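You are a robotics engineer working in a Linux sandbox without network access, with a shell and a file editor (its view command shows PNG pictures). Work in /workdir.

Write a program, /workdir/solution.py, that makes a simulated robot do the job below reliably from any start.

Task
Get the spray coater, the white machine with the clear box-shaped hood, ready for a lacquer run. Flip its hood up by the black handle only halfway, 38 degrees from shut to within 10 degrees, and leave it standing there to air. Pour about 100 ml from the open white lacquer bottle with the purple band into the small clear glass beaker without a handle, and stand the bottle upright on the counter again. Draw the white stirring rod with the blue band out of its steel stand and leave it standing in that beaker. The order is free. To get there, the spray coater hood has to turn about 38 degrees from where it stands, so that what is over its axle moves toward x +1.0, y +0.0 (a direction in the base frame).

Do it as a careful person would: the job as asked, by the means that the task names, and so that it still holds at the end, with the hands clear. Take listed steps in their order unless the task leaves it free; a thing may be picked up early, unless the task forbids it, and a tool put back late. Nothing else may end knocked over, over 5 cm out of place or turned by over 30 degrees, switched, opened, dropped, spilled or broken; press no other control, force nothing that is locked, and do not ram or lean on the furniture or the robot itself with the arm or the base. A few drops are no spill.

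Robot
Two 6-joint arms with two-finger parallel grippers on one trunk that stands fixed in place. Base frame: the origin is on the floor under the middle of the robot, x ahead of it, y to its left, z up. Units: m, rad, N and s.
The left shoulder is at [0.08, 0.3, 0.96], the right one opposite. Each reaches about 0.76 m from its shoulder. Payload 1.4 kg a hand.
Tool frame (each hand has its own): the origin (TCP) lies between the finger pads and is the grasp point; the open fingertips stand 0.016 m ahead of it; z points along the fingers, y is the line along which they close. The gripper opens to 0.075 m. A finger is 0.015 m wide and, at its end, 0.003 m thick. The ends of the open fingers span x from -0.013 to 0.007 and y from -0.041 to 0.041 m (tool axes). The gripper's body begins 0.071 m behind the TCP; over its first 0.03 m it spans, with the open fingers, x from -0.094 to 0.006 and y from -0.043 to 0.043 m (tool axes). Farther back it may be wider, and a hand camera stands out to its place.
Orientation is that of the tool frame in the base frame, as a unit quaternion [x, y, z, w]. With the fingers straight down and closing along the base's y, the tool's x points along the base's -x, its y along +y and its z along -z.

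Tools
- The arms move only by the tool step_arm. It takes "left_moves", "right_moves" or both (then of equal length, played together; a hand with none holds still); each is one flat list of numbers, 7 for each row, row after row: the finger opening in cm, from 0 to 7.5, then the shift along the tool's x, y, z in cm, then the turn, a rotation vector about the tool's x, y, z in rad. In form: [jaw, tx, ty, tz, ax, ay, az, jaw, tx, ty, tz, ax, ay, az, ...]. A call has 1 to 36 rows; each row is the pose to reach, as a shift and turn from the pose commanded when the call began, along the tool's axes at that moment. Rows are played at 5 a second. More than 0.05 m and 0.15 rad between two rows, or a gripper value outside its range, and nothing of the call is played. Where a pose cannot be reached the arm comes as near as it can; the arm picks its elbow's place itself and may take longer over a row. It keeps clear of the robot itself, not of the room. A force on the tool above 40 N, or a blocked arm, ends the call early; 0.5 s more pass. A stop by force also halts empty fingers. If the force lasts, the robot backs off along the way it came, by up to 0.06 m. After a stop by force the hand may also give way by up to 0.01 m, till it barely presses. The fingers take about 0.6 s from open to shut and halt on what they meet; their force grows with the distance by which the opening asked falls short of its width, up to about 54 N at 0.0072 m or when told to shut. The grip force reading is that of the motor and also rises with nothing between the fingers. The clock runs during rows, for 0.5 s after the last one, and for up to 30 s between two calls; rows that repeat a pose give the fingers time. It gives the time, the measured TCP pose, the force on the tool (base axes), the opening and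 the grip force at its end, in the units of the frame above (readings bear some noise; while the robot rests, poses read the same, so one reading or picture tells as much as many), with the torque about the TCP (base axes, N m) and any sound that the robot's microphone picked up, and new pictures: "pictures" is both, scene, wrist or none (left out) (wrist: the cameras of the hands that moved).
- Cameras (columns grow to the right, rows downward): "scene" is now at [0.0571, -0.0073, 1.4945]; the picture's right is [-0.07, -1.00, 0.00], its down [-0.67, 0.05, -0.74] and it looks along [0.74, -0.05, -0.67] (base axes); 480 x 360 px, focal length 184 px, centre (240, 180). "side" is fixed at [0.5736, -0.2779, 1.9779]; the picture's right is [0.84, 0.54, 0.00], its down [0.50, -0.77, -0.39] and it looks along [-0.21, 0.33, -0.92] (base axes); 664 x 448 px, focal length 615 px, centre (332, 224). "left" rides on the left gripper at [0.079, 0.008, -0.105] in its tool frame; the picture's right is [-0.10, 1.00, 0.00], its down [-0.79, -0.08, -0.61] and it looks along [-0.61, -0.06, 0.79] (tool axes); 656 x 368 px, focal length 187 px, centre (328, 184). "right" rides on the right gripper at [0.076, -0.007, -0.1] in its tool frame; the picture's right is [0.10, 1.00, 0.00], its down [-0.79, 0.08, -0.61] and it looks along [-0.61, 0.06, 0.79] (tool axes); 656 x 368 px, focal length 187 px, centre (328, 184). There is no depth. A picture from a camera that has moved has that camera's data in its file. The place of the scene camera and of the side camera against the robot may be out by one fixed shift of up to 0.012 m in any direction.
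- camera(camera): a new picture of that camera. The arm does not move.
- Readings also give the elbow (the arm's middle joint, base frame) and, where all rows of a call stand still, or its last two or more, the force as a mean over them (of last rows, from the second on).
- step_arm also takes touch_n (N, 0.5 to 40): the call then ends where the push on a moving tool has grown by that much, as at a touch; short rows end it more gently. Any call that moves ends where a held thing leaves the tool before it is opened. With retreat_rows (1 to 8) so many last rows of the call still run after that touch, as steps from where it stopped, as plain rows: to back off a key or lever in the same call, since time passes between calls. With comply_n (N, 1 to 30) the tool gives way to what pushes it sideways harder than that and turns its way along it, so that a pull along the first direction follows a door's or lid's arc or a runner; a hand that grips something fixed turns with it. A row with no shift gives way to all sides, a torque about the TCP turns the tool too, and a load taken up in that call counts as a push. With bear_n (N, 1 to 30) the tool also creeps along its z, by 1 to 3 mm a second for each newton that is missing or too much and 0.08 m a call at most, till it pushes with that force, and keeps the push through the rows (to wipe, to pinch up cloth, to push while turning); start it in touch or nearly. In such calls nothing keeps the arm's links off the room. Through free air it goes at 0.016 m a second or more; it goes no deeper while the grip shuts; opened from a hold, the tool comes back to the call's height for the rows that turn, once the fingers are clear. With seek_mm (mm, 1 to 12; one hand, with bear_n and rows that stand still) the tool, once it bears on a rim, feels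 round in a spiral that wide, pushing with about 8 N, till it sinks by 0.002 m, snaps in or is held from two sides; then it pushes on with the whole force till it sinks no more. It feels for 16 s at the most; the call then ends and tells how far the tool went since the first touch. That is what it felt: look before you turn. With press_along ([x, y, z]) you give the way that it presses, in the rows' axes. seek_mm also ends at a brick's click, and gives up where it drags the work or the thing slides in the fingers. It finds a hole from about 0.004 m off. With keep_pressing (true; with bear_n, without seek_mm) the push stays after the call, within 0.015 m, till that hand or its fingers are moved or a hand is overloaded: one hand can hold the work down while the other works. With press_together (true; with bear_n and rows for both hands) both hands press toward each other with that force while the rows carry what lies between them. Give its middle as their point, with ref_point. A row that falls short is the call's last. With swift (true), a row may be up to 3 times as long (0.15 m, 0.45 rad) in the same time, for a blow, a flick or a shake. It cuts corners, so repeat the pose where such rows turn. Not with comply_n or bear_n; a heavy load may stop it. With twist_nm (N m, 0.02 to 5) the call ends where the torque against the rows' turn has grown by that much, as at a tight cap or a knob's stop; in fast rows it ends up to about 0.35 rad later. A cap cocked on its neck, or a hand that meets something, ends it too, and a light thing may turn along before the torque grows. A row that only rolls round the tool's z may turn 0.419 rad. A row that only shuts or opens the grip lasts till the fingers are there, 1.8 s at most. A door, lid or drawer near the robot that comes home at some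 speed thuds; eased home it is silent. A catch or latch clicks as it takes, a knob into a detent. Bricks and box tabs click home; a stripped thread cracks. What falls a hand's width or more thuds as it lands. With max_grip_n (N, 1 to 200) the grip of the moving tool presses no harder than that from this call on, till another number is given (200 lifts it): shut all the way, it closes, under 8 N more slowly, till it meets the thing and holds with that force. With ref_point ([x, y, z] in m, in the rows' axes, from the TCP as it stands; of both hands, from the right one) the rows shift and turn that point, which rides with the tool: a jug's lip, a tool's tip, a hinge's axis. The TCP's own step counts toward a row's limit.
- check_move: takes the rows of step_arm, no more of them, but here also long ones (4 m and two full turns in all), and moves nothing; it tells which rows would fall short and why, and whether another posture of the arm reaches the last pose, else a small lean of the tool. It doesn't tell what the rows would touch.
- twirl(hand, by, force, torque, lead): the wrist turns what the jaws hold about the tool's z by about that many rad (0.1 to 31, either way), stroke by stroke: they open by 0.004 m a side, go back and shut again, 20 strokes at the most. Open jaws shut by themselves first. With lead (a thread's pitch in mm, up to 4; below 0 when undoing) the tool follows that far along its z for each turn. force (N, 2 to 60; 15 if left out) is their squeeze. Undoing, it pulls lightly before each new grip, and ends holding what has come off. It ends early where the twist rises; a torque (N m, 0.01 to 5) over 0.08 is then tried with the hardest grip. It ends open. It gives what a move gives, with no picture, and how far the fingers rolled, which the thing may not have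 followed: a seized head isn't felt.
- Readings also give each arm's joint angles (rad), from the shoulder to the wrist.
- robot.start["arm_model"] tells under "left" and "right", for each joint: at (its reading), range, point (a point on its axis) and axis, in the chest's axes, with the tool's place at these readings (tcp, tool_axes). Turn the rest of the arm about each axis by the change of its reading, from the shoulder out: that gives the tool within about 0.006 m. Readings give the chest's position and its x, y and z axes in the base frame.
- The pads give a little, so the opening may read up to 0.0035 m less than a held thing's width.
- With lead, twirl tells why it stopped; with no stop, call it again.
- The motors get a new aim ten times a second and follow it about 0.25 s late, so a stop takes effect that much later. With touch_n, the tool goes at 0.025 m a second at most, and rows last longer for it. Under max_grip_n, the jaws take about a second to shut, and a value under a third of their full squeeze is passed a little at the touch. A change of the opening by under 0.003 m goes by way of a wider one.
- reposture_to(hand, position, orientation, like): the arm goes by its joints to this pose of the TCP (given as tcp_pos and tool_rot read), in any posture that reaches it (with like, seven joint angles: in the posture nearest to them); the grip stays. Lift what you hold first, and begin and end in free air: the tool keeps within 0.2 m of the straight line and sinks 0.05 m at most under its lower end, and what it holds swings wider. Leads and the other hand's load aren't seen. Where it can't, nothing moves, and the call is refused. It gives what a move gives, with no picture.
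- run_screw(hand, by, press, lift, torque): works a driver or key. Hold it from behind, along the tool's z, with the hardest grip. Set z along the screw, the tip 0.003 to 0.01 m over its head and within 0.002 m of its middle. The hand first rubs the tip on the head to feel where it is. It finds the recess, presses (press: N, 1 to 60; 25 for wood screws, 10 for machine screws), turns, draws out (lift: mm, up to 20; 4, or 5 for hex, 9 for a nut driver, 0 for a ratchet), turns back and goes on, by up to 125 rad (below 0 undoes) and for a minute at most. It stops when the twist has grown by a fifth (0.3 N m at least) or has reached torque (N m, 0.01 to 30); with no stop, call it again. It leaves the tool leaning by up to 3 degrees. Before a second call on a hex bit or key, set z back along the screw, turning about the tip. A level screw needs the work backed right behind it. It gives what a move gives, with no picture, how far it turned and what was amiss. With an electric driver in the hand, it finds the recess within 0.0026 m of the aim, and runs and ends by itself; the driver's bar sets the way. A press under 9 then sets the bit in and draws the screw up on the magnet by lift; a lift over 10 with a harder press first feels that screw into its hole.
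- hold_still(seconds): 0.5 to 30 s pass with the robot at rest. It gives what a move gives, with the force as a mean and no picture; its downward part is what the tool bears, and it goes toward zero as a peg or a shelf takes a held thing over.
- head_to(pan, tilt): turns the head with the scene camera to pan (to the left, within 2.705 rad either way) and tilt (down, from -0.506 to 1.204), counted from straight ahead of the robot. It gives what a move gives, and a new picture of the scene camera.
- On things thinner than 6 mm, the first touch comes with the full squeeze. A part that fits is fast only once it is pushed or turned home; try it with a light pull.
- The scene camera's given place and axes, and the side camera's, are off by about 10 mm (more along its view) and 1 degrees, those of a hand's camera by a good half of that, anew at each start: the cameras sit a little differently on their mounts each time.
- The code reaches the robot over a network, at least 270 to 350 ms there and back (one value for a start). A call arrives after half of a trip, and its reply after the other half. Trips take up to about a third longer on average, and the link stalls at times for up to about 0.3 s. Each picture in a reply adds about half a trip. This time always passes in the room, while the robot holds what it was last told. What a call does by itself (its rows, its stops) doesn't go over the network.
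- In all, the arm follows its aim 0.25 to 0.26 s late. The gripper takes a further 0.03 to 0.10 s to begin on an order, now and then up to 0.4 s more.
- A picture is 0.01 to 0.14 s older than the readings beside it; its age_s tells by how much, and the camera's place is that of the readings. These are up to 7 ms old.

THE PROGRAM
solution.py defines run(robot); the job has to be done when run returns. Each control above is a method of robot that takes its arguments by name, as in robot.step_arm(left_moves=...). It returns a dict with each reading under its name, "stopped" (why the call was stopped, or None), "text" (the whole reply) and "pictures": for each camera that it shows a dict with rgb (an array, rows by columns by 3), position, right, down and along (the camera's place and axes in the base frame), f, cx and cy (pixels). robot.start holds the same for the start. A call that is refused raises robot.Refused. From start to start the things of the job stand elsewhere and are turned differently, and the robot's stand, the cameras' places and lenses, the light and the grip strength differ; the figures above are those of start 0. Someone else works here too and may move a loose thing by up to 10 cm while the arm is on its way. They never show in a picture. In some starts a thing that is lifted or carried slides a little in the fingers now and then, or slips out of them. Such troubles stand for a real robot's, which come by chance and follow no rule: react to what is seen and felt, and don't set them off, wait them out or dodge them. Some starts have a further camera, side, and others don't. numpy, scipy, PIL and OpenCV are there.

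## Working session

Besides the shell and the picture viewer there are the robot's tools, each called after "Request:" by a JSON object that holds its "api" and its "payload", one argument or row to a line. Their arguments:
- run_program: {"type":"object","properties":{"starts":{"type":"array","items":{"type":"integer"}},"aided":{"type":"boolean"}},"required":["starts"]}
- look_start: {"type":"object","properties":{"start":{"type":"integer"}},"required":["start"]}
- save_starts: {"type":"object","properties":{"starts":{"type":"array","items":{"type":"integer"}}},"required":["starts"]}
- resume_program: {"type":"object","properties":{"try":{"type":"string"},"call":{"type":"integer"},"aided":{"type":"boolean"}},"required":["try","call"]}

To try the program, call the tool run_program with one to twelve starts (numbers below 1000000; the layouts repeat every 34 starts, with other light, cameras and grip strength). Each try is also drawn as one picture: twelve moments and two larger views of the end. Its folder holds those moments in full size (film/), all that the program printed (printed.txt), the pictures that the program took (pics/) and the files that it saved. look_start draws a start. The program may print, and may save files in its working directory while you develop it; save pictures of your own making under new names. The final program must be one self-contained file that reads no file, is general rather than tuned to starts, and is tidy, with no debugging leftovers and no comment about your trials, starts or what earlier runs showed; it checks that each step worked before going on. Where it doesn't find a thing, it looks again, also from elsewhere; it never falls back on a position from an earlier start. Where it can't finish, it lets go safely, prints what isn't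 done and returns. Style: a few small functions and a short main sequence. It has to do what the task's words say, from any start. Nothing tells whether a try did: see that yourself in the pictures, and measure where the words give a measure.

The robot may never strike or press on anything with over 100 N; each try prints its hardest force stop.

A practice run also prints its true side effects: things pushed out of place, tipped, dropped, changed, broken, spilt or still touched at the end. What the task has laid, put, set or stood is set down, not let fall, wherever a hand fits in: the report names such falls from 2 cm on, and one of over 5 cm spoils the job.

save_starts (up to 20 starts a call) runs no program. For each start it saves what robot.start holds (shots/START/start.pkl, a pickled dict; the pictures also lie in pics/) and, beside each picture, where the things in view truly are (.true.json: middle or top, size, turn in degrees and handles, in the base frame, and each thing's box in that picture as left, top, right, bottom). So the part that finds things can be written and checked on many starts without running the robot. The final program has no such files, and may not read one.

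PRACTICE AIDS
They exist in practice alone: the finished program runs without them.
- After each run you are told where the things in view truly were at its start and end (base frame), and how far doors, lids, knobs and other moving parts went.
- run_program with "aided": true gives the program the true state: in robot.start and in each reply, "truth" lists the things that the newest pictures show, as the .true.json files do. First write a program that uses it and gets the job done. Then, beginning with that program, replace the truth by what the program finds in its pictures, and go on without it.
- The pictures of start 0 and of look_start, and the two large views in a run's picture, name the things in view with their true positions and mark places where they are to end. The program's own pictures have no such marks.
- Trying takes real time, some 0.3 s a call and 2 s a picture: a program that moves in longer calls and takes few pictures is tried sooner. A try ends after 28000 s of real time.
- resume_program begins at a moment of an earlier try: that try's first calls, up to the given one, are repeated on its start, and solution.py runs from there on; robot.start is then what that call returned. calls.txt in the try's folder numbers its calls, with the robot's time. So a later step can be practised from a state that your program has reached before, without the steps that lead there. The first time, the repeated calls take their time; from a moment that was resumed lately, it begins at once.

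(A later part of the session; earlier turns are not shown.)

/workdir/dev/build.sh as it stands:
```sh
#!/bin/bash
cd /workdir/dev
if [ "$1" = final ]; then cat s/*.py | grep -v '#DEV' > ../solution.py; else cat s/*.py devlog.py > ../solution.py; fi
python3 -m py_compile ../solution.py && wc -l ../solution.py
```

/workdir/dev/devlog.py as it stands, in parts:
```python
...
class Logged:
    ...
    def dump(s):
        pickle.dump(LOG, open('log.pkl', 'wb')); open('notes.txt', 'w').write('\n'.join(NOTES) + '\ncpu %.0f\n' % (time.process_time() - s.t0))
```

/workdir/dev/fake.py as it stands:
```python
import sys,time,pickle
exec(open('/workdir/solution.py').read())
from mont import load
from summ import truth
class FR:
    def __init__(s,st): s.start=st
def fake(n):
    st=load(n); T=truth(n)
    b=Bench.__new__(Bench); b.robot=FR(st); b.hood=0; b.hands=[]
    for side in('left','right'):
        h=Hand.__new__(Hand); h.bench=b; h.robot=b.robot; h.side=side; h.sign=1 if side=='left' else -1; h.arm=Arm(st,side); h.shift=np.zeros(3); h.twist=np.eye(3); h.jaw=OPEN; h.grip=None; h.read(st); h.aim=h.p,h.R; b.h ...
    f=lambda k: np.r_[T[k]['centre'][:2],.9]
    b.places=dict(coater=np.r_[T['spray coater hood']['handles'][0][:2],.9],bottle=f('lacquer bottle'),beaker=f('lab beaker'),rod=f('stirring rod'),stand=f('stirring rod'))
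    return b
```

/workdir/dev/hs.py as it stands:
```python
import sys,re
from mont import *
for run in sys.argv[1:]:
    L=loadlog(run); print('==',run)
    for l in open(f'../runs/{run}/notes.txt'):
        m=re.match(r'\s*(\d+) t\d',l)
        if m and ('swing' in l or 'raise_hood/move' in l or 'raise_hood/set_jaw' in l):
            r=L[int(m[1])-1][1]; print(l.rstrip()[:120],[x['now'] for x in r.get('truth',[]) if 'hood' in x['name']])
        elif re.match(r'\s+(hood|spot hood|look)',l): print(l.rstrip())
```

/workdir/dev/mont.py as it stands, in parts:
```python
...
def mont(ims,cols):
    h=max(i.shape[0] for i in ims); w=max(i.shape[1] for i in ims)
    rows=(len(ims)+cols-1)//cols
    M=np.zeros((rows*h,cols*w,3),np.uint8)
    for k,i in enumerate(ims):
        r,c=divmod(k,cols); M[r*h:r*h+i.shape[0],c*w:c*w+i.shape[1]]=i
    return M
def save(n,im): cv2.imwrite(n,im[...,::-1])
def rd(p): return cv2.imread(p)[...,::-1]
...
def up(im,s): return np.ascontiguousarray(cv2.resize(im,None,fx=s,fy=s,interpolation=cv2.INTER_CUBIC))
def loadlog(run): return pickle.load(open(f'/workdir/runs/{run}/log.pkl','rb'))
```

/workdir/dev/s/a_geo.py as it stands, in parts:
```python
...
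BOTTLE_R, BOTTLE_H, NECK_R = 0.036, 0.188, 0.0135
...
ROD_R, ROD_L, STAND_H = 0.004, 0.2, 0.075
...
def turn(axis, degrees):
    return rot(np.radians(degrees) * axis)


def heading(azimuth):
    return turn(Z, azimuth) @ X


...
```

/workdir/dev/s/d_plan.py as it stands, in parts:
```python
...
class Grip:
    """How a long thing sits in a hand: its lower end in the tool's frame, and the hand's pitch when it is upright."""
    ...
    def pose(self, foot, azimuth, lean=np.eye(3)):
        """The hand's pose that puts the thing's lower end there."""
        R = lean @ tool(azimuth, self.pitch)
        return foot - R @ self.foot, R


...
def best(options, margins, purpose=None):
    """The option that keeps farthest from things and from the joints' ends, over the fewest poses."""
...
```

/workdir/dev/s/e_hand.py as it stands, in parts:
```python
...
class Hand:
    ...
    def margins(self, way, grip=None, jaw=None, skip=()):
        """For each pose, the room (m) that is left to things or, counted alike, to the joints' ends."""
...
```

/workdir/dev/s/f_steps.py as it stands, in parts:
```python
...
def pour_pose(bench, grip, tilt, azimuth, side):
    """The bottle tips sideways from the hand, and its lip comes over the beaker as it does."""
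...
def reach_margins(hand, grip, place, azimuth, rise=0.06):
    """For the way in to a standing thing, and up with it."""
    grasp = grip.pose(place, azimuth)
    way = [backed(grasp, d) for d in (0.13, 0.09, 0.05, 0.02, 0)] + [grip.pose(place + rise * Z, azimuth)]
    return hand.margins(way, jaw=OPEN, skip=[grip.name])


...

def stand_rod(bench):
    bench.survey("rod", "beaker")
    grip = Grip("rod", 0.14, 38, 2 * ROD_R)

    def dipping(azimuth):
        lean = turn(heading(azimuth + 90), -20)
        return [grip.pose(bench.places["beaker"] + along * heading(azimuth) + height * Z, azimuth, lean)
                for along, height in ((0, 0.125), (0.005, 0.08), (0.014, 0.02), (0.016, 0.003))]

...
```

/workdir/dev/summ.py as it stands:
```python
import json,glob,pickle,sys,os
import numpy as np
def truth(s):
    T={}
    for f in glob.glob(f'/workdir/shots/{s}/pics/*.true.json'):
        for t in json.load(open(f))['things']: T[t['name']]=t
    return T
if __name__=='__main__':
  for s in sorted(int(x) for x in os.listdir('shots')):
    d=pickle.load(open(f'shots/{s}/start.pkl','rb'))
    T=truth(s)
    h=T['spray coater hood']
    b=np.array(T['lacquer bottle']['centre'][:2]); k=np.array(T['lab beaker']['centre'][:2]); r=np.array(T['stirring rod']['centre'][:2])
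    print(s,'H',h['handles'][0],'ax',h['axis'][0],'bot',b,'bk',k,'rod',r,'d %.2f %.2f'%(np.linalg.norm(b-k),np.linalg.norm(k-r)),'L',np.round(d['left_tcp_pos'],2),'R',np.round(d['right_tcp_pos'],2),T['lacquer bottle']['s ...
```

```bash
cd /workdir/dev; python3 hs.py 014_start0 014_start26 014_start14
```

```text
== 014_start0
      look left shift [-6.   7.9  4.9] twist [ 0.7 -2.6  2.3]
      look right shift [0. 0. 0.] twist [-3.  -0.5  1. ]
      spot hood 0.67 -0.5
      look left shift [-19.5  -3.4   7.9] twist [-4.6 -3.5  0.8]
 12 t30 raise_hood/move l p[ 556   79 1111] lag[ 4 -2  0] sag[-0.2 -0.1 -0.3] op35.0 [-0.0]
      look left shift [-19.   -2.4   8.2] twist [-4.3 -4.   0.8]
 14 t33 raise_hood/move l p[ 602   90 1088] lag[ 4 -2 -1] sag[-0.2 -0.2 -0. ] op35.0 [-0.0]
 15 t36 raise_hood/set_jaw l p[ 604   89 1090] lag[ 2  0 -3] sag[ 0.1  0.4 -0.1] op9.0 [-0.0]
 16 t43 raise_hood/swing_hood l p[ 601   88 1171] lag[-7  5 43] sag[-3.2 -5.6 -0.1] op9.0 [14.8]
      hood 13.9 aim 14.5 drag 6
 17 t49 raise_hood/swing_hood l p[ 616   85 1236] lag[-16  12  64] sag[-3.8 -9.   0.1] op9.0 [26.3]
      hood 25.8 aim 28.9 drag 6.0
 18 t55 raise_hood/swing_hood l p[ 635   82 1282] lag[-17  16  65] sag[ -3.6 -10.7   1.4] op8.9 [34.5]
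      hood 35.0 aim 39.0 drag 7.5
 19 t60 raise_hood/swing_hood l p[ 636   83 1283] lag[-18  16  64] sag[-3.4 -9.7  1.5] op8.9 [34.9]
      hood 35.4 aim 39.0 drag 9.0
 20 t66 raise_hood/swing_hood l p[ 637   83 1286] lag[-19  16  61] sag[-3.3 -8.8  1.4] op8.9 [35.5]
      hood 35.9 aim 39.0 drag 10.5
 21 t73 raise_hood/swing_hood l p[ 637   83 1288] lag[-20  16  59] sag[-3.3 -8.2  1.4] op8.9 [35.7]
      hood 36.2 aim 39.0 drag 12.0
 22 t75 raise_hood/set_jaw l p[ 635   85 1299] lag[-17  14  48] sag[-2.8 -7.1  1.1] op32.7 [35.7]
 23 t80 raise_hood/move l p[ 566  120 1314] lag[-2  2  0] sag[0.2 0.  0.1] op32.4 [35.6]
      look left shift [-40.8  27.8  15.9] twist [ 0.6 -3.   2.4]
      spot hood 0.88 36.1
== 014_start26
      look left shift [-0.7 -4.7  6. ] twist [ 0.7 -2.3 -2.1]
      look right shift [0. 0. 0.] twist [-0.2  2.8  0.8]
      spot hood 0.53 -0.2
      look right shift [ 13.1 -14.6  -9.2] twist [-5.5  1.7 -0.4]
 12 t30 raise_hood/move r p[ 583  -95 1127] lag[ 2  0 -3] sag[ 0.3  0.4 -0.3] op35.0 [-0.0]
      look right shift [ 14.8 -11.8 -11.5] twist [-5.5  1.9 -0.2]
 14 t34 raise_hood/move r p[ 632  -98 1110] lag[ 3  0 -4] sag[-0.2  0.4  0. ] op35.0 [-0.0]
 15 t36 raise_hood/set_jaw r p[ 633  -98 1112] lag[ 1 -1 -6] sag[ 1.1  0.6 -0.5] op10.1 [-0.0]
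 16 t43 raise_hood/swing_hood r p[ 623 -101 1188] lag[-4 -1 55] sag[ 4.1 -8.8  1.3] op10.1 [12.5]
      hood 13.3 aim 14.8 drag 6
 17 t50 raise_hood/swing_hood r p[ 632 -104 1278] lag[-8 -2 39] sag[ 2.9 -6.8  0.9] op10.0 [28.3]
      hood 29.1 aim 28.3 drag 6.0
 18 t55 raise_hood/swing_hood r p[ 654 -105 1339] lag[-9 -2 24] sag[ 1.7 -4.8  0.7] op10.0 [39.8]
      hood 40.2 aim 39.0 drag 6.0
 19 t57 raise_hood/set_jaw r p[ 650 -106 1348] lag[-5 -1 15] sag[ 0.8 -3.1  0.7] op32.0 [39.8]
 20 t60 raise_hood/move r p[ 582 -140 1360] lag[-4 -2  5] sag[ 0.3 -0.6  0.1] op31.9 [39.7]
      look right shift [ 15.7 -12.6 -14.7] twist [0.1 2.6 1. ]
      spot hood 0.9 40.5
== 014_start14
      look left shift [ 4.1 -3.5 -0.2] twist [-1.2 -1.2 -2. ]
      look right shift [0. 0. 0.] twist [-0.3 -1.9 -0.8]
      spot hood 0.55 0.0
      look left shift [ 2.  -2.  -7.1] twist [ 3.5 -0.8 -2.2]
 12 t29 raise_hood/move l p[ 529   42 1110] lag[ 3  1 -2] sag[-0.2  0.4  0.3] op35.1 [-0.0]
      look left shift [ 2.8 -0.7 -8.4] twist [ 3.5 -0.8 -2.2]
 14 t33 raise_hood/move l p[ 582   43 1107] lag[ 4  0 -2] sag[-0.1  0.6  0.1] op35.1 [-0.0]
 15 t35 raise_hood/set_jaw l p[ 582   43 1105] lag[ 3  0 -1] sag[-0.4  0.2  0.1] op9.7 [-0.0]
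 16 t42 raise_hood/swing_hood l p[ 574   44 1186] lag[-9  4 54] sag[-4.8 -7.3 -1.4] op9.7 [14.1]
      hood 14.3 aim 15.0 drag 6
 17 t48 raise_hood/swing_hood l p[ 586   45 1268] lag[-11   8  46] sag[-3.8 -7.1 -0.4] op9.7 [29.0]
      hood 29.0 aim 29.3 drag 6.0
 18 t52 raise_hood/swing_hood l p[ 608   47 1319] lag[-11   8  38] sag[-3.  -6.2 -0.1] op9.7 [38.9]
      hood 38.8 aim 39.0 drag 6.0
 19 t54 raise_hood/set_jaw l p[ 605   47 1329] lag[-9  7 28] sag[-2.5 -4.7  0. ] op32.3 [38.9]
 20 t58 raise_hood/move l p[ 530   62 1342] lag[-4  2  4] sag[-0.1 -0.5  0.3] op31.7 [38.9]
      look left shift [0.4 0.6 0.7] twist [-1.3 -1.6 -2.1]
      spot hood 0.82 39.5
```

```bash
cd /workdir/dev; cat > x3.py <<'EOF'

def run(robot):
    r=robot.step_arm(left_moves=[0]*7,pictures='both')
    pickle.dump([('a',r)],open('log.pkl','wb'))
    robot.camera(camera='side')
EOF
cat s/*.py devlog.py x3.py > ../solution.py
```

```text
(no output)
```

Request:
{"api": "resume_program", "payload": {
  "try": "014_start0",
  "call": 20
}}

```text
start 0: the program ran to its end; ended at 75 s after 2 calls; force stops 0; side effects: coater lid is still touched; picture: runs/015_start0/film.png
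truly, at the start (base frame, m): spray coater hood middle [0.727, 0.07, 1.112], turned to -0.0 degrees (shut 0.0, open 75.0); lacquer bottle middle [0.433, -0.146, 0.994], turned -60.0 degrees; lab beaker middle [0.476, 0.059, 0.947], turned -90.0 degrees; wash counter top [0.5, -0.1, 0.9], turned -90.0 degrees; stirring rod middle [0.445, 0.174, 1.008], turned -180.0 degrees; stirring rod stand middle [0.445, 0.174, 0.937], turned -180.0 degrees; lid middle [0.52, -0.26, 0.908], turned -180.0 degrees; potting mould middle [0.5, 0.482, 0.925], turned -90.0 degrees; spray coater power switch middle [0.603, 0.202, 0.946], turned to -7.0 degrees (shut -7.0, open 7.0); spray coater start button middle [0.604, 0.154, 0.946], slid to -0.0 (shut 0.0, open 0.003); spray coater stop button middle [0.604, 0.104, 0.946], slid to -0.0 (shut 0.0, open 0.003); measuring jug middle [0.5, 0.642, 0.972], turned -90.0 degrees; wash cupboard second door middle [0.41, 0.365, 0.493], turned to 0.0 degrees (shut 0.0, open 95.0); vacuum chamber pump switch middle [0.633, 0.552, 0.943], turned to -7.0 degrees (shut -7.0, open 7.0); wash cupboard third door middle [0.41, -0.125, 0.493], turned to 0.0 degrees (shut 0.0, open 95.0); vacuum chamber power switch middle [0.633, 0.596, 0.943], turned to -7.0 degrees (shut -7.0, open 7.0)
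truly, at the end (base frame, m): spray coater hood middle [0.727, 0.07, 1.225], turned to 35.7 degrees (shut 0.0, open 75.0); lacquer bottle middle [0.433, -0.146, 0.994], turned -60.0 degrees; lab beaker middle [0.476, 0.059, 0.947], turned -90.0 degrees; wash counter top [0.5, -0.1, 0.9], turned -90.0 degrees; stirring rod middle [0.445, 0.174, 1.008], turned -180.0 degrees; spray coater nozzle middle [0.779, 0.14, 1.121], slid to 0.0 (shut 0.0, open 0.14); spray coater dip tube middle [0.8, -0.15, 1.122], slid to 0.21 (shut 0.0, open 0.21); lid middle [0.52, -0.26, 0.908], turned -180.0 degrees; spray coater stop button middle [0.604, 0.104, 0.946], slid to -0.0 (shut 0.0, open 0.003); spray coater start button middle [0.604, 0.154, 0.946], slid to -0.0 (shut 0.0, open 0.003); spray coater power switch middle [0.603, 0.202, 0.946], turned to -7.0 degrees (shut -7.0, open 7.0); vacuum chamber vent valve middle [0.744, 0.365, 1.035], turned to 0.0 degrees (shut 0.0, open 90.0); stirring rod stand middle [0.445, 0.174, 0.937], turned -180.0 degrees; circuit board middle [0.5, -0.7, 0.908], turned -180.0 degrees
truly, parts that move: spray coater hood turns from 0 (shut) to 75 (open) degrees: -0 at the start, -0 to 35.7 on the way, 35.7 at the end; spray coater power switch turns from -7 (shut) to 7 (open) degrees: -7 at the start, -7 to -7 on the way, -7 at the end; spray coater start button slides from 0 (shut) to 3 (open) mm: -0 at the start, -0 to -0 on the way, -0 at the end; spray coater stop button slides from 0 (shut) to 3 (open) mm: -0 at the start, -0 to -0 on the way, -0 at the end; wash cupboard second door turns from 0 (shut) to 95 (open) degrees: 0 at the start, 0 to 0 on the way, 0 at the end; vacuum chamber pump switch turns from -7 (shut) to 7 (open)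 degrees: -7 at the start, -7 to -7 on the way, -7 at the end; wash cupboard third door turns from 0 (shut) to 95 (open) degrees: 0 at the start, 0 to 0 on the way, 0 at the end; vacuum chamber power switch turns from -7 (shut) to 7 (open) degrees: -7 at the start, -7 to -7 on the way, -7 at the end
```

```bash
cd /workdir/dev; ls ../runs/015_start0/pics | tail -8; python3 - <<'EOF'
from mont import *
import glob
fs=sorted(glob.glob('/workdir/runs/015_start0/pics/*.png'))
l=[f for f in fs if 'left' in f][-1]; s=[f for f in fs if 'side' in f][-1]
a=rd(l); b=rd(s)
save('/tmp/a.png',mont([up(a,1.5),up(b[:368,:656],1.5)],1))
EOF
```

```text
033_left.json
033_left.png
033_scene.json
033_scene.png
034_side.json
034_side.png
```

View /tmp/a.png

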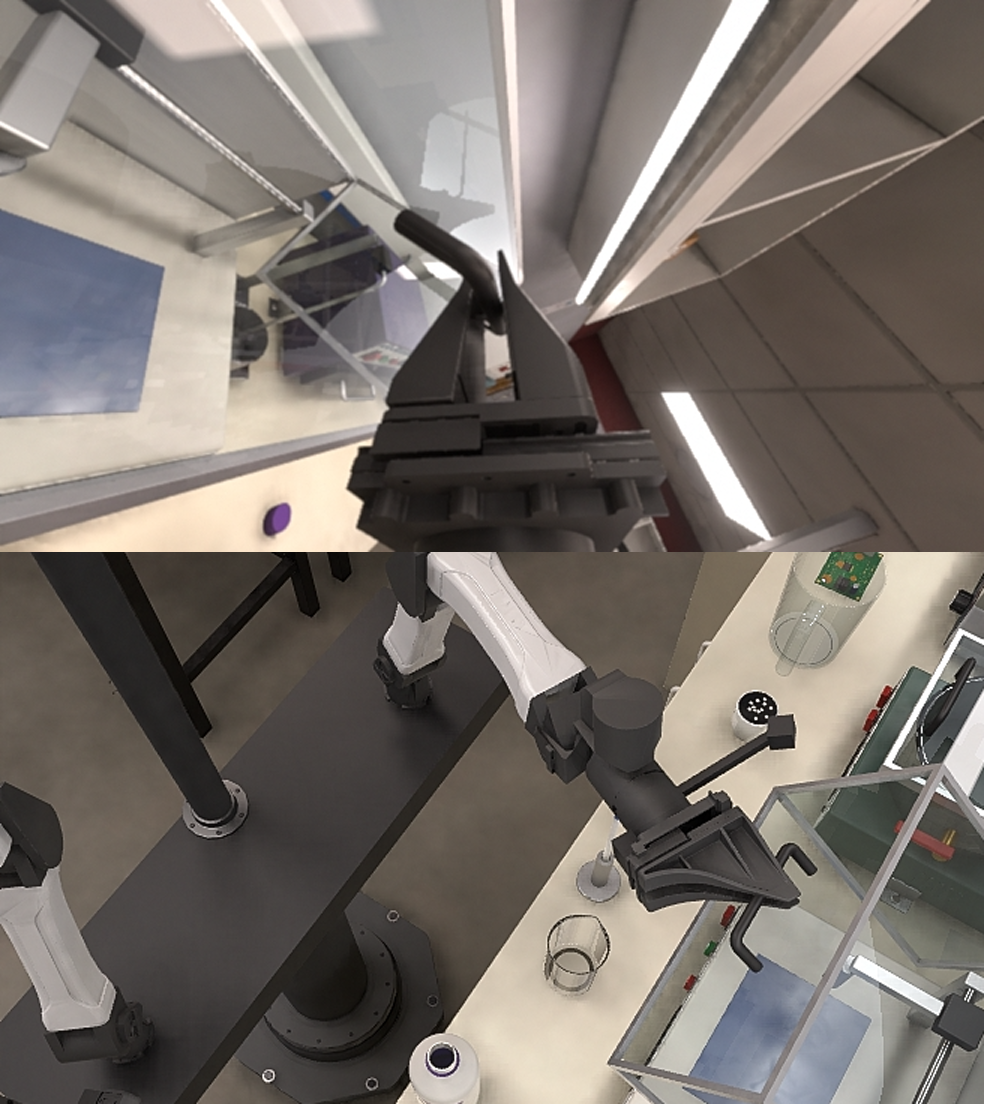

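```bash
cd /workdir/dev; grep -n "stand_rod" -A3 ../runs/009_start0/notes.txt | cut -c1-150 | tail -62; python3 - <<'EOF'
from mont import *
L=loadlog('009_start0')
ims=[]
for i,(w,r) in enumerate(L):
    if 'stand_rod' in w and 'left' in r.get('pictures',{}):
        im=np.ascontiguousarray(r['pictures']['left']['rgb'][::-1,::-1]); cv2.putText(im,str(i+1),(4,14),0,.5,(255,255,0)); ims.append(im)
save('/tmp/a.png',mont(ims[:8],2))
EOF
```

```text
185: 82 t169 stand_rod/survey/park/travel/move r p[ 260 -398 1070] lag[ 3 -1  6] sag[ 0.3 -0.4  0.7] op74.9 
186: 83 t170 stand_rod/survey/park/look/picture r p[ 260 -398 1071] lag[ 3 -1  5] sag[ 0.5 -0.2  0.6] op74.9 
187-      coater 0.21
188-      look right shift [-12.9  -0.8   3.9] twist [-3.  -0.5  1.1]
189-      coater 0.64
--
196: 85 t176 stand_rod/take/travel/move l p[ 407  224 1114] lag[ 0 -3  1] sag[-1.   0.6  0.2] op44.5 
197: 86 t177 stand_rod/take/look/picture l p[ 408  224 1114] lag[-1 -3  1] sag[-0.9  0.7  0. ] op44.5 
198-      coater 0.51
199-      look left shift [-11.3   3.8   7.7] twist [-1.2 -2.7  2.3]
200-      find rod 0.4 [ 7.  -7.  -1.7]
201: 87 t180 stand_rod/take/move l p[ 420  204 1088] lag[-2 -2 -5] sag[-0.5  1.7  0.4] op44.5 
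202: 88 t181 stand_rod/take/look/picture l p[ 420  204 1088] lag[-2 -2 -5] sag[-0.5  1.7  0.4] op44.5 
203-      coater 0.52
204-      look left shift [-12.3   4.3  10. ] twist [-1.6 -2.4  2.1]
205-      find rod 0.39 [-5.3  5.3  1.7]
206: 89 t184 stand_rod/take/move l p[ 455  170 1040] lag[-3 -2 -7] sag[-0.5  1.7  0.2] op44.5 
207: 90 t186 stand_rod/take/set_jaw l p[ 456  170 1039] lag[-3 -2 -7] sag[-0.6  1.6  0.3] op6.0 
208: 91 t187 stand_rod/take/picture l p[ 456  170 1039] lag[-3 -2 -7] sag[-0.6  1.6  0.3] op6.0 
209: 92 t189 stand_rod/move l p[ 455  171 1054] lag[-3 -3 -2] sag[-0.6  1.4  0.2] op6.0 
210: 93 t190 stand_rod/move l p[ 454  170 1090] lag[-2 -2 -3] sag[-0.7  1.3  0.1] op6.0 
211: 94 t192 stand_rod/move l p[ 454  170 1140] lag[-1 -2 -4] sag[-0.8  1.4  0. ] op6.0 
212: 95 t193 stand_rod/picture l p[ 454  170 1140] lag[-1 -2 -4] sag[-0.8  1.4  0. ] op6.0 
213-      plan dip the rod [-30, 0.19, 0.125] room 32
214-      plan move [] room 47
215: 96 t197 stand_rod/travel/move l p[ 321  148 1152] lag[-2 -1  0] sag[-0.5  1.4  0.4] op6.0 
216: 97 t198 stand_rod/look/picture l p[ 321  148 1152] lag[-2 -1  0] sag[-0.5  1.4  0.4] op6.0 
217-      coater 0.54
218-      look left shift [-17.7  -3.2  10.9] twist [-3.1 -2.8  2.1]
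219-      find beaker 0.35 [ 12.7  -6.9 -12.9]
--
222: 98 t202 stand_rod/travel/move l p[ 459   79 1136] lag[ 0 -1 -4] sag[-0.4  0.9  0.1] op6.0 
223: 99 t203 stand_rod/move l p[ 460   77 1130] lag[ 1  0 -2] sag[-0.5  0.8  0.3] op6.0 
224:100 t205 stand_rod/move l p[ 467   77 1090] lag[-1  0 -4] sag[-0.5  1.   0.2] op6.0 
225:101 t207 stand_rod/move l p[ 475   72 1028] lag[-3 -1 -5] sag[-0.6  1.   0. ] op6.0 
226:102 t208 stand_rod/move l p[ 478   70 1024] lag[ -6  -1 -18] sag[ 0.4  3.1 -0.2] op6.0 
227:103 t209 stand_rod/picture l p[ 478   70 1024] lag[ -6  -1 -18] sag[ 0.4  3.1 -0.2] op6.0 
228:104 t211 stand_rod/let_go/move l p[ 478   71 1024] lag[-1  0 -1] sag[-0.4  0.5  0.2] op6.0 
229:105 t212 stand_rod/let_go/set_jaw l p[ 478   71 1024] lag[-1 -1 -1] sag[-0.3  0.4  0.3] op29.9 
230:106 t215 stand_rod/let_go/move l p[ 391  124 1059] lag[-5 -1 -6] sag[0.  1.6 0. ] op29.9 
231:107 t216 stand_rod/picture l p[ 391  124 1059] lag[-5 -1 -6] sag[0.  1.6 0. ] op29.9 
232-      plan move [] room 44
233:108 t220 stand_rod/survey/park/travel/move l p[ 272  406 1070] lag[-5 -3 -1] sag[-0.3  0.9 -0. ] op29.9 
234:109 t221 stand_rod/survey/park/look/picture l p[ 272  406 1070] lag[-5 -3 -1] sag[-0.4  0.9 -0.2] op29.9 
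235-      coater 0.5
236-      look left shift [-44.2  30.6  15.8] twist [ 0.5 -2.8  2.1]
237-      coater 0.64
```

View /tmp/a.png

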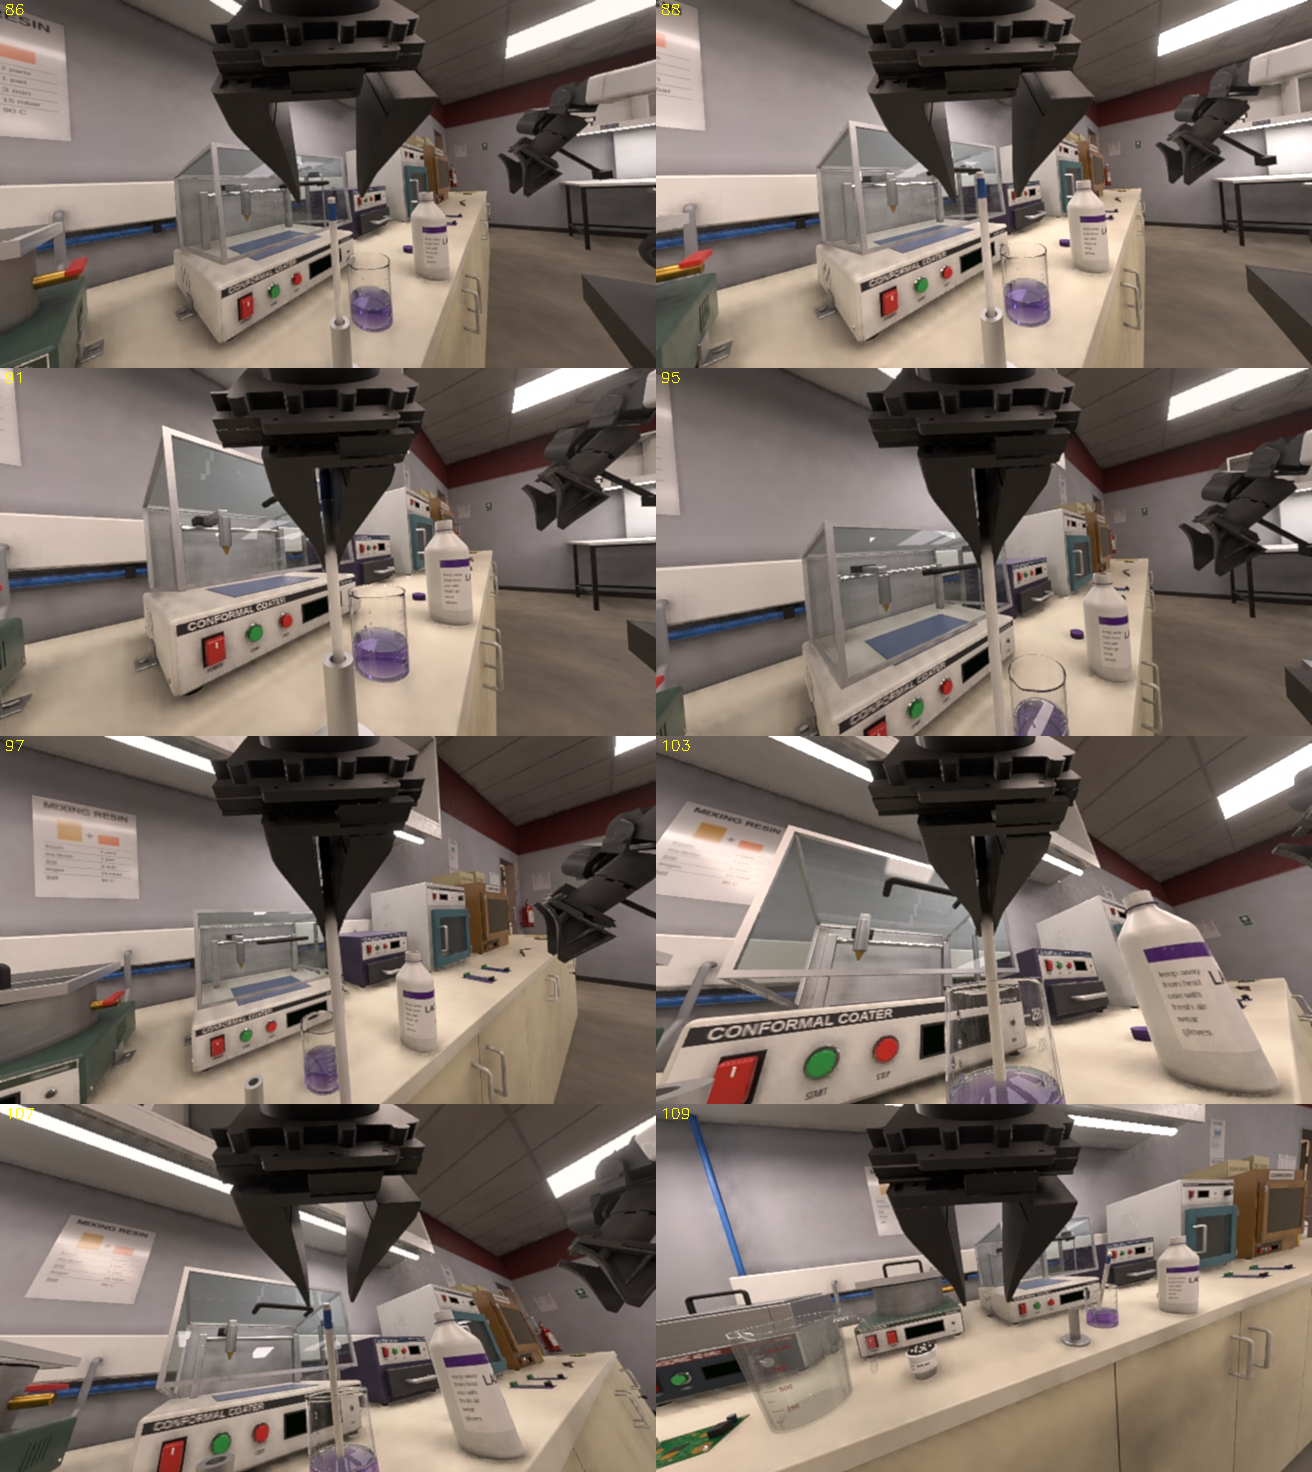

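```bash
cd /workdir/dev; ./build.sh; cat > t47.py <<'EOF'
from fake import *
def pourm(bench):
    grip = Grip("bottle", 0.08, 20, 2 * BOTTLE_R)
    def reaching(hand, azimuth): return reach_margins(hand, grip, bench.places["bottle"], azimuth)
    def pouring(hand, *posture): return hand.margins([pour_pose(bench, grip, tilt, *posture) for tilt in (0, 30, 45, 60, 75, 90)], grip)
    plans = [best(product([hand], range(-70, 71, 10)), reaching) + best(product([hand], range(-64, 65, 8), (1, -1)), pouring)[1:] for hand in bench.hands]
    hand, azimuth, *posture = best(plans, lambda hand, azimuth, *posture: np.r_[reaching(hand, azimuth), pouring(hand, *posture)])
    return '%s az%4d pour%4d %2d  reach %3.0f pour %3.0f'%(hand.side[0],azimuth,*posture,1000*reaching(hand,azimuth).min(),1000*pouring(hand,*posture).min())
def rodm(bench):
    grip = Grip("rod", 0.14, 38, 2 * ROD_R)
    def dipping(azimuth):
        lean = turn(heading(azimuth + 90), -12)
        return [grip.pose(bench.places["beaker"] + along * heading(azimuth) + height * Z, azimuth, lean) for along, height in ((0, 0.125), (0.003, 0.08), (0.01, 0.003))]
    f=lambda hand, azimuth: reach_margins(hand, grip, bench.places["rod"], azimuth, 0.11)
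    hand, azimuth = best(product(bench.hands, range(-60, 61, 15)), f)
    g=lambda a: hand.margins(dipping(a), jaw=0.03, skip=["rod"])
    a,=best(product(range(-60,61,15)),g)
    return '%s %3d %3.0f dip %3d %3.0f'%(hand.side[0],azimuth,1000*f(hand,azimuth).min(),a,1000*g(a).min())
for n in range(34):
    b=fake(n); o=[]
    for h in (0,38):
        b.hood=h; o.append(pourm(b))
    for h in (0,38):
        b.hood=h; o.append(rodm(b))
    print('%2d'%n,' | '.join(o))
EOF
python3 t47.py
```

```text
819 ../solution.py
 0 r az   0 pour  64 -1  reach  71 pour  21 | r az   0 pour  64 -1  reach  71 pour  21 | l -45  61 dip -30  36 | l -45  61 dip -30  36
 1 r az  10 pour  64 -1  reach  35 pour  21 | r az  10 pour  64 -1  reach  35 pour  21 | l -15  61 dip -45  36 | l -15  61 dip -45  36
 2 r az   0 pour  64 -1  reach  22 pour  21 | r az   0 pour  64 -1  reach  22 pour  21 | l -45  61 dip -30  36 | l -45  61 dip -30  36
 3 r az   0 pour  48 -1  reach  64 pour  21 | r az   0 pour  48 -1  reach  64 pour  21 | l -15  61 dip -30  27 | l -15  61 dip -30  27
 4 r az   0 pour  64 -1  reach  19 pour  21 | r az   0 pour  -8  1  reach  19 pour  21 | l -15  61 dip -15  31 | l -15  61 dip -15  35
 5 l az -20 pour -16  1  reach  46 pour  21 | l az -20 pour  -8  1  reach  46 pour  21 | l -15  61 dip -15  36 | l -15  61 dip   0  36
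 6 r az   0 pour  64 -1  reach  33 pour  21 | r az   0 pour  64 -1  reach  33 pour  21 | l -15  57 dip -30   1 | l -15  57 dip -30   1
 7 r az   0 pour   8  1  reach  19 pour -10 | r az   0 pour   8  1  reach  19 pour  -0 | l -15  61 dip   0  36 | l -15  61 dip   0  36
 8 l az  10 pour -16  1  reach  41 pour  19 | l az  10 pour  -8  1  reach  41 pour  21 | l   0  61 dip -15  36 | l   0  61 dip   0  36
 9 r az   0 pour  64 -1  reach  41 pour  21 | r az   0 pour  64 -1  reach  41 pour  21 | l -15  61 dip   0  36 | l -15  61 dip   0  36
10 r az   0 pour  64 -1  reach  19 pour  21 | r az   0 pour  48 -1  reach  19 pour  21 | l -15  61 dip -30  18 | l -15  61 dip -30  18
11 r az   0 pour  -8  1  reach  19 pour  21 | r az   0 pour  -8  1  reach  19 pour  21 | l -15  61 dip -30  36 | l -15  61 dip -30  36
12 r az   0 pour  64 -1  reach  19 pour  21 | r az   0 pour  64 -1  reach  19 pour  21 | l -15  61 dip -30  36 | l -15  61 dip -30  36
13 r az   0 pour  64 -1  reach  19 pour  21 | r az   0 pour  64 -1  reach  19 pour  21 | l   0  61 dip -15  36 | l   0  61 dip -15  36
14 l az -10 pour  -8  1  reach  33 pour   9 | l az -10 pour  -8  1  reach  33 pour  13 | l -15  61 dip   0  36 | l -15  61 dip   0  36
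15 r az  10 pour  64 -1  reach  42 pour  21 | r az  10 pour  64 -1  reach  42 pour  21 | l -30  48 dip -15  36 | l -30  48 dip   0  36
16 l az   0 pour   0  1  reach  31 pour   8 | l az   0 pour   0  1  reach  31 pour  10 | l   0  61 dip   0  36 | l   0  61 dip   0  36
17 r az  20 pour  64 -1  reach  58 pour  21 | r az  20 pour  64 -1  reach  58 pour  21 | l   0  61 dip -30  36 | l   0  61 dip -30  36
18 r az  30 pour  64 -1  reach  19 pour  21 | r az  30 pour  64 -1  reach  19 pour  21 | l -15  61 dip -45  20 | l -15  61 dip -45  20
19 r az   0 pour  64 -1  reach  25 pour  21 | r az   0 pour  64 -1  reach  25 pour  21 | l   0  61 dip -45  36 | l   0  61 dip -45  36
20 r az  60 pour  64 -1  reach  19 pour  21 | r az  50 pour  64 -1  reach  19 pour  21 | l   0  61 dip -30  36 | l   0  61 dip -30  36
21 r az   0 pour  64 -1  reach  19 pour  21 | r az   0 pour  64 -1  reach  19 pour  21 | l -15  61 dip -30  36 | l -15  61 dip -30  36
22 r az  10 pour  64 -1  reach  58 pour  21 | r az  10 pour  64 -1  reach  58 pour  21 | l   0  61 dip -30  36 | l   0  61 dip -15  36
23 r az   0 pour  64 -1  reach  19 pour  21 | r az   0 pour  64 -1  reach  19 pour  21 | l -15  61 dip -15  36 | l -15  61 dip -15  36
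24 r az   0 pour  64 -1  reach  19 pour  21 | r az   0 pour  64 -1  reach  19 pour  21 | l   0  61 dip -30  36 | l   0  61 dip -30  36
25 r az  50 pour  64 -1  reach  19 pour  21 | r az  50 pour  64 -1  reach  19 pour  21 | l   0  61 dip -15  36 | l   0  61 dip -15  36
26 r az   0 pour  -8  1  reach  38 pour  21 | r az   0 pour  -8  1  reach  38 pour  21 | l -30  43 dip -30  32 | l -30  43 dip -30  32
27 r az   0 pour  64 -1  reach  19 pour  21 | r az   0 pour  64 -1  reach  19 pour  21 | l   0  61 dip -30  36 | l   0  61 dip -30  36
28 r az   0 pour   0  1  reach  19 pour  21 | r az   0 pour   0  1  reach  19 pour  21 | l -30  61 dip -15  36 | l -30  61 dip -15  36
29 r az  40 pour   0  1  reach  19 pour  21 | r az  50 pour   0  1  reach  19 pour  21 | l -30  57 dip -15  36 | l -30  57 dip -15  36
30 r az   0 pour  64 -1  reach  19 pour  21 | r az   0 pour  64 -1  reach  19 pour  21 | l -30  55 dip -30  21 | l -30  55 dip -30  22
31 r az   0 pour  64 -1  reach  19 pour  21 | r az   0 pour  64 -1  reach  19 pour  21 | l -15  61 dip -45  36 | l -15  61 dip -45  36
32 l az -50 pour   0  1  reach  19 pour  16 | l az -50 pour   0  1  reach  19 pour  16 | l -15  61 dip -15  36 | l -15  61 dip   0  36
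33 r az  10 pour  64 -1  reach  20 pour  21 | r az  10 pour  64 -1  reach  20 pour  21 | l   0  61 dip -30  36 | l   0  61 dip -30  36
```

```bash
cd /workdir/dev; cat > t48.py <<'EOF'
from fake import *
np.set_printoptions(precision=0)
for n in (7,14,16,32,8):
    bench=fake(n); bench.hood=38; print(n,{k:(1000*v[:2]) for k,v in bench.places.items() if k!='stand'})
    for pitch,h in ((20,.08),(10,.1),(30,.08),(40,.08)):
      grip = Grip("bottle", h, pitch, 2 * BOTTLE_R)
      def reaching(hand, azimuth): return reach_margins(hand, grip, bench.places["bottle"], azimuth)
      def pouring(hand, *posture): return hand.margins([pour_pose(bench, grip, tilt, *posture) for tilt in (0, 30, 45, 60, 75, 90)], grip)
      o=[]
      for hand in bench.hands:
        _,a=best(product([hand], range(-70, 71, 10)), reaching); _,*po=best(product([hand], range(-80, 81, 8), (1, -1)), pouring)
        o.append('%s az %3d %4.0f pour %-9s %-32s'%(hand.side[0],a,1000*reaching(hand,a).min(),po,1000*pouring(hand,*po)))
      print('   ',pitch,*o)
EOF
python3 t48.py
```

```text
7 {'coater': array([586.,  20.]), 'bottle': array([ 555., -213.]), 'beaker': array([556., 167.]), 'rod': array([445., 228.])}
    20 l az -50  -21 pour [0, 1]    [16. 21. 22. 26. 23. 21.]        r az   0   19 pour [80, -1]  [ 5. 16. 13.  3.  2.  4.]       
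    10 l az -50   16 pour [-8, 1]   [30. 39. 33. 30. 28. 20.]        r az   0   16 pour [80, -1]  [ 5. 16. 15. 15. 15. 15.]       
    30 l az -50 -118 pour [8, 1]    [-0. -0.  0.  5. 14.  8.]        r az  50   42 pour [64, -1]  [-26. -18. -17. -17. -16. -16.] 
    40 l az -50 -223 pour [-40, 1]  [30. 16. -0.  4. 11.  5.]        r az  40   60 pour [40, 1]   [-87. -95. -90. -68. -39.  -2.] 
14 {'coater': array([586.,  20.]), 'bottle': array([ 478., -160.]), 'beaker': array([561., 133.]), 'rod': array([445., 205.])}
    20 l az -10   33 pour [-8, 1]   [26. 37. 35. 29. 20. 13.]        r az   0   35 pour [80, -1]  [16. 25. 25. 12. 10. 13.]       
    10 l az -10   26 pour [-8, 1]   [26. 37. 33. 30. 30. 25.]        r az   0   27 pour [80, -1]  [16. 25. 26. 26. 26. 26.]       
    30 l az -50   38 pour [0, 1]    [11. 16. 17. 16.  0. -7.]        r az   0   56 pour [64, -1]  [-14. -13.  -9.  -9.  -7.  -7.] 
    40 l az -50   -8 pour [-40, 1]  [30. 21.  4.  6. 15. 12.]        r az  10   69 pour [48, -1]  [-44. -52. -51. -37. -33. -32.] 
16 {'coater': array([586., 120.]), 'bottle': array([ 483., -107.]), 'beaker': array([556., 287.]), 'rod': array([445., 330.])}
    20 l az   0   31 pour [0, 1]    [16. 21. 22. 26. 17. 10.]        r az   0   31 pour [40, 1]   [ -84. -105. -119. -120. -120. -112.]
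    10 l az   0   24 pour [0, 1]    [16. 21. 22. 26. 24. 23.]        r az   0   24 pour [40, 1]   [-60. -51. -69. -69. -66. -74.] 
    30 l az -20   49 pour [8, 1]    [-0. -0.  0.  5.  4. -3.]        r az   0   53 pour [56, -1]  [-178. -204. -210. -199. -170. -159.]
    40 l az -40   25 pour [-8, -1]  [28. 13. -2.  2. 10.  4.]        r az  20   69 pour [56, -1]  [-293. -312. -316. -278. -243. -235.]
32 {'coater': array([586.,  70.]), 'bottle': array([ 538., -180.]), 'beaker': array([538., 141.]), 'rod': array([445., 173.])}
    20 l az -50   19 pour [0, 1]    [30. 39. 33. 22. 20. 16.]        r az   0   19 pour [8, 1]    [18. 18. 18. 21. 23. 21.]       
    10 l az -30   16 pour [8, 1]    [18. 18. 18. 21. 18. 17.]        r az   0   16 pour [8, 1]    [18. 18. 18. 21. 18. 17.]       
    30 l az -50  -39 pour [8, 1]    [18. 18. 18. 13.  4. -3.]        r az  10   42 pour [16, 1]   [ 2. -3. -3.  0. 12. 10.]       
    40 l az -50 -137 pour [-8, -1]  [ 20.  18.  -9. -11.  -6.  -2.]  r az  40   66 pour [48, -1]  [-21. -22. -17. -13. -13. -13.] 
8 {'coater': array([586., 120.]), 'bottle': array([467., -25.]), 'beaker': array([552., 202.]), 'rod': array([445., 309.])}
    20 l az  10   41 pour [-8, 1]   [30. 39. 35. 29. 23. 21.]        r az  10   41 pour [64, -1]  [20. 19. 17. 14. 15. 16.]       
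    10 l az -20   29 pour [-8, 1]   [30. 39. 33. 30. 30. 26.]        r az  10   33 pour [72, -1]  [30. 39. 33. 28. 25. 21.]       
    30 l az   0   63 pour [0, 1]    [20. 25. 26. 25. 20. 17.]        r az   0   63 pour [56, -1]  [ -9. -40. -51. -39. -22.  -4.] 
    40 l az -30   69 pour [0, -1]   [ 3.  5. 18. 18. 15. 15.]        r az  10   69 pour [40, 1]   [-113. -142. -142. -124.  -95.  -64.]
```

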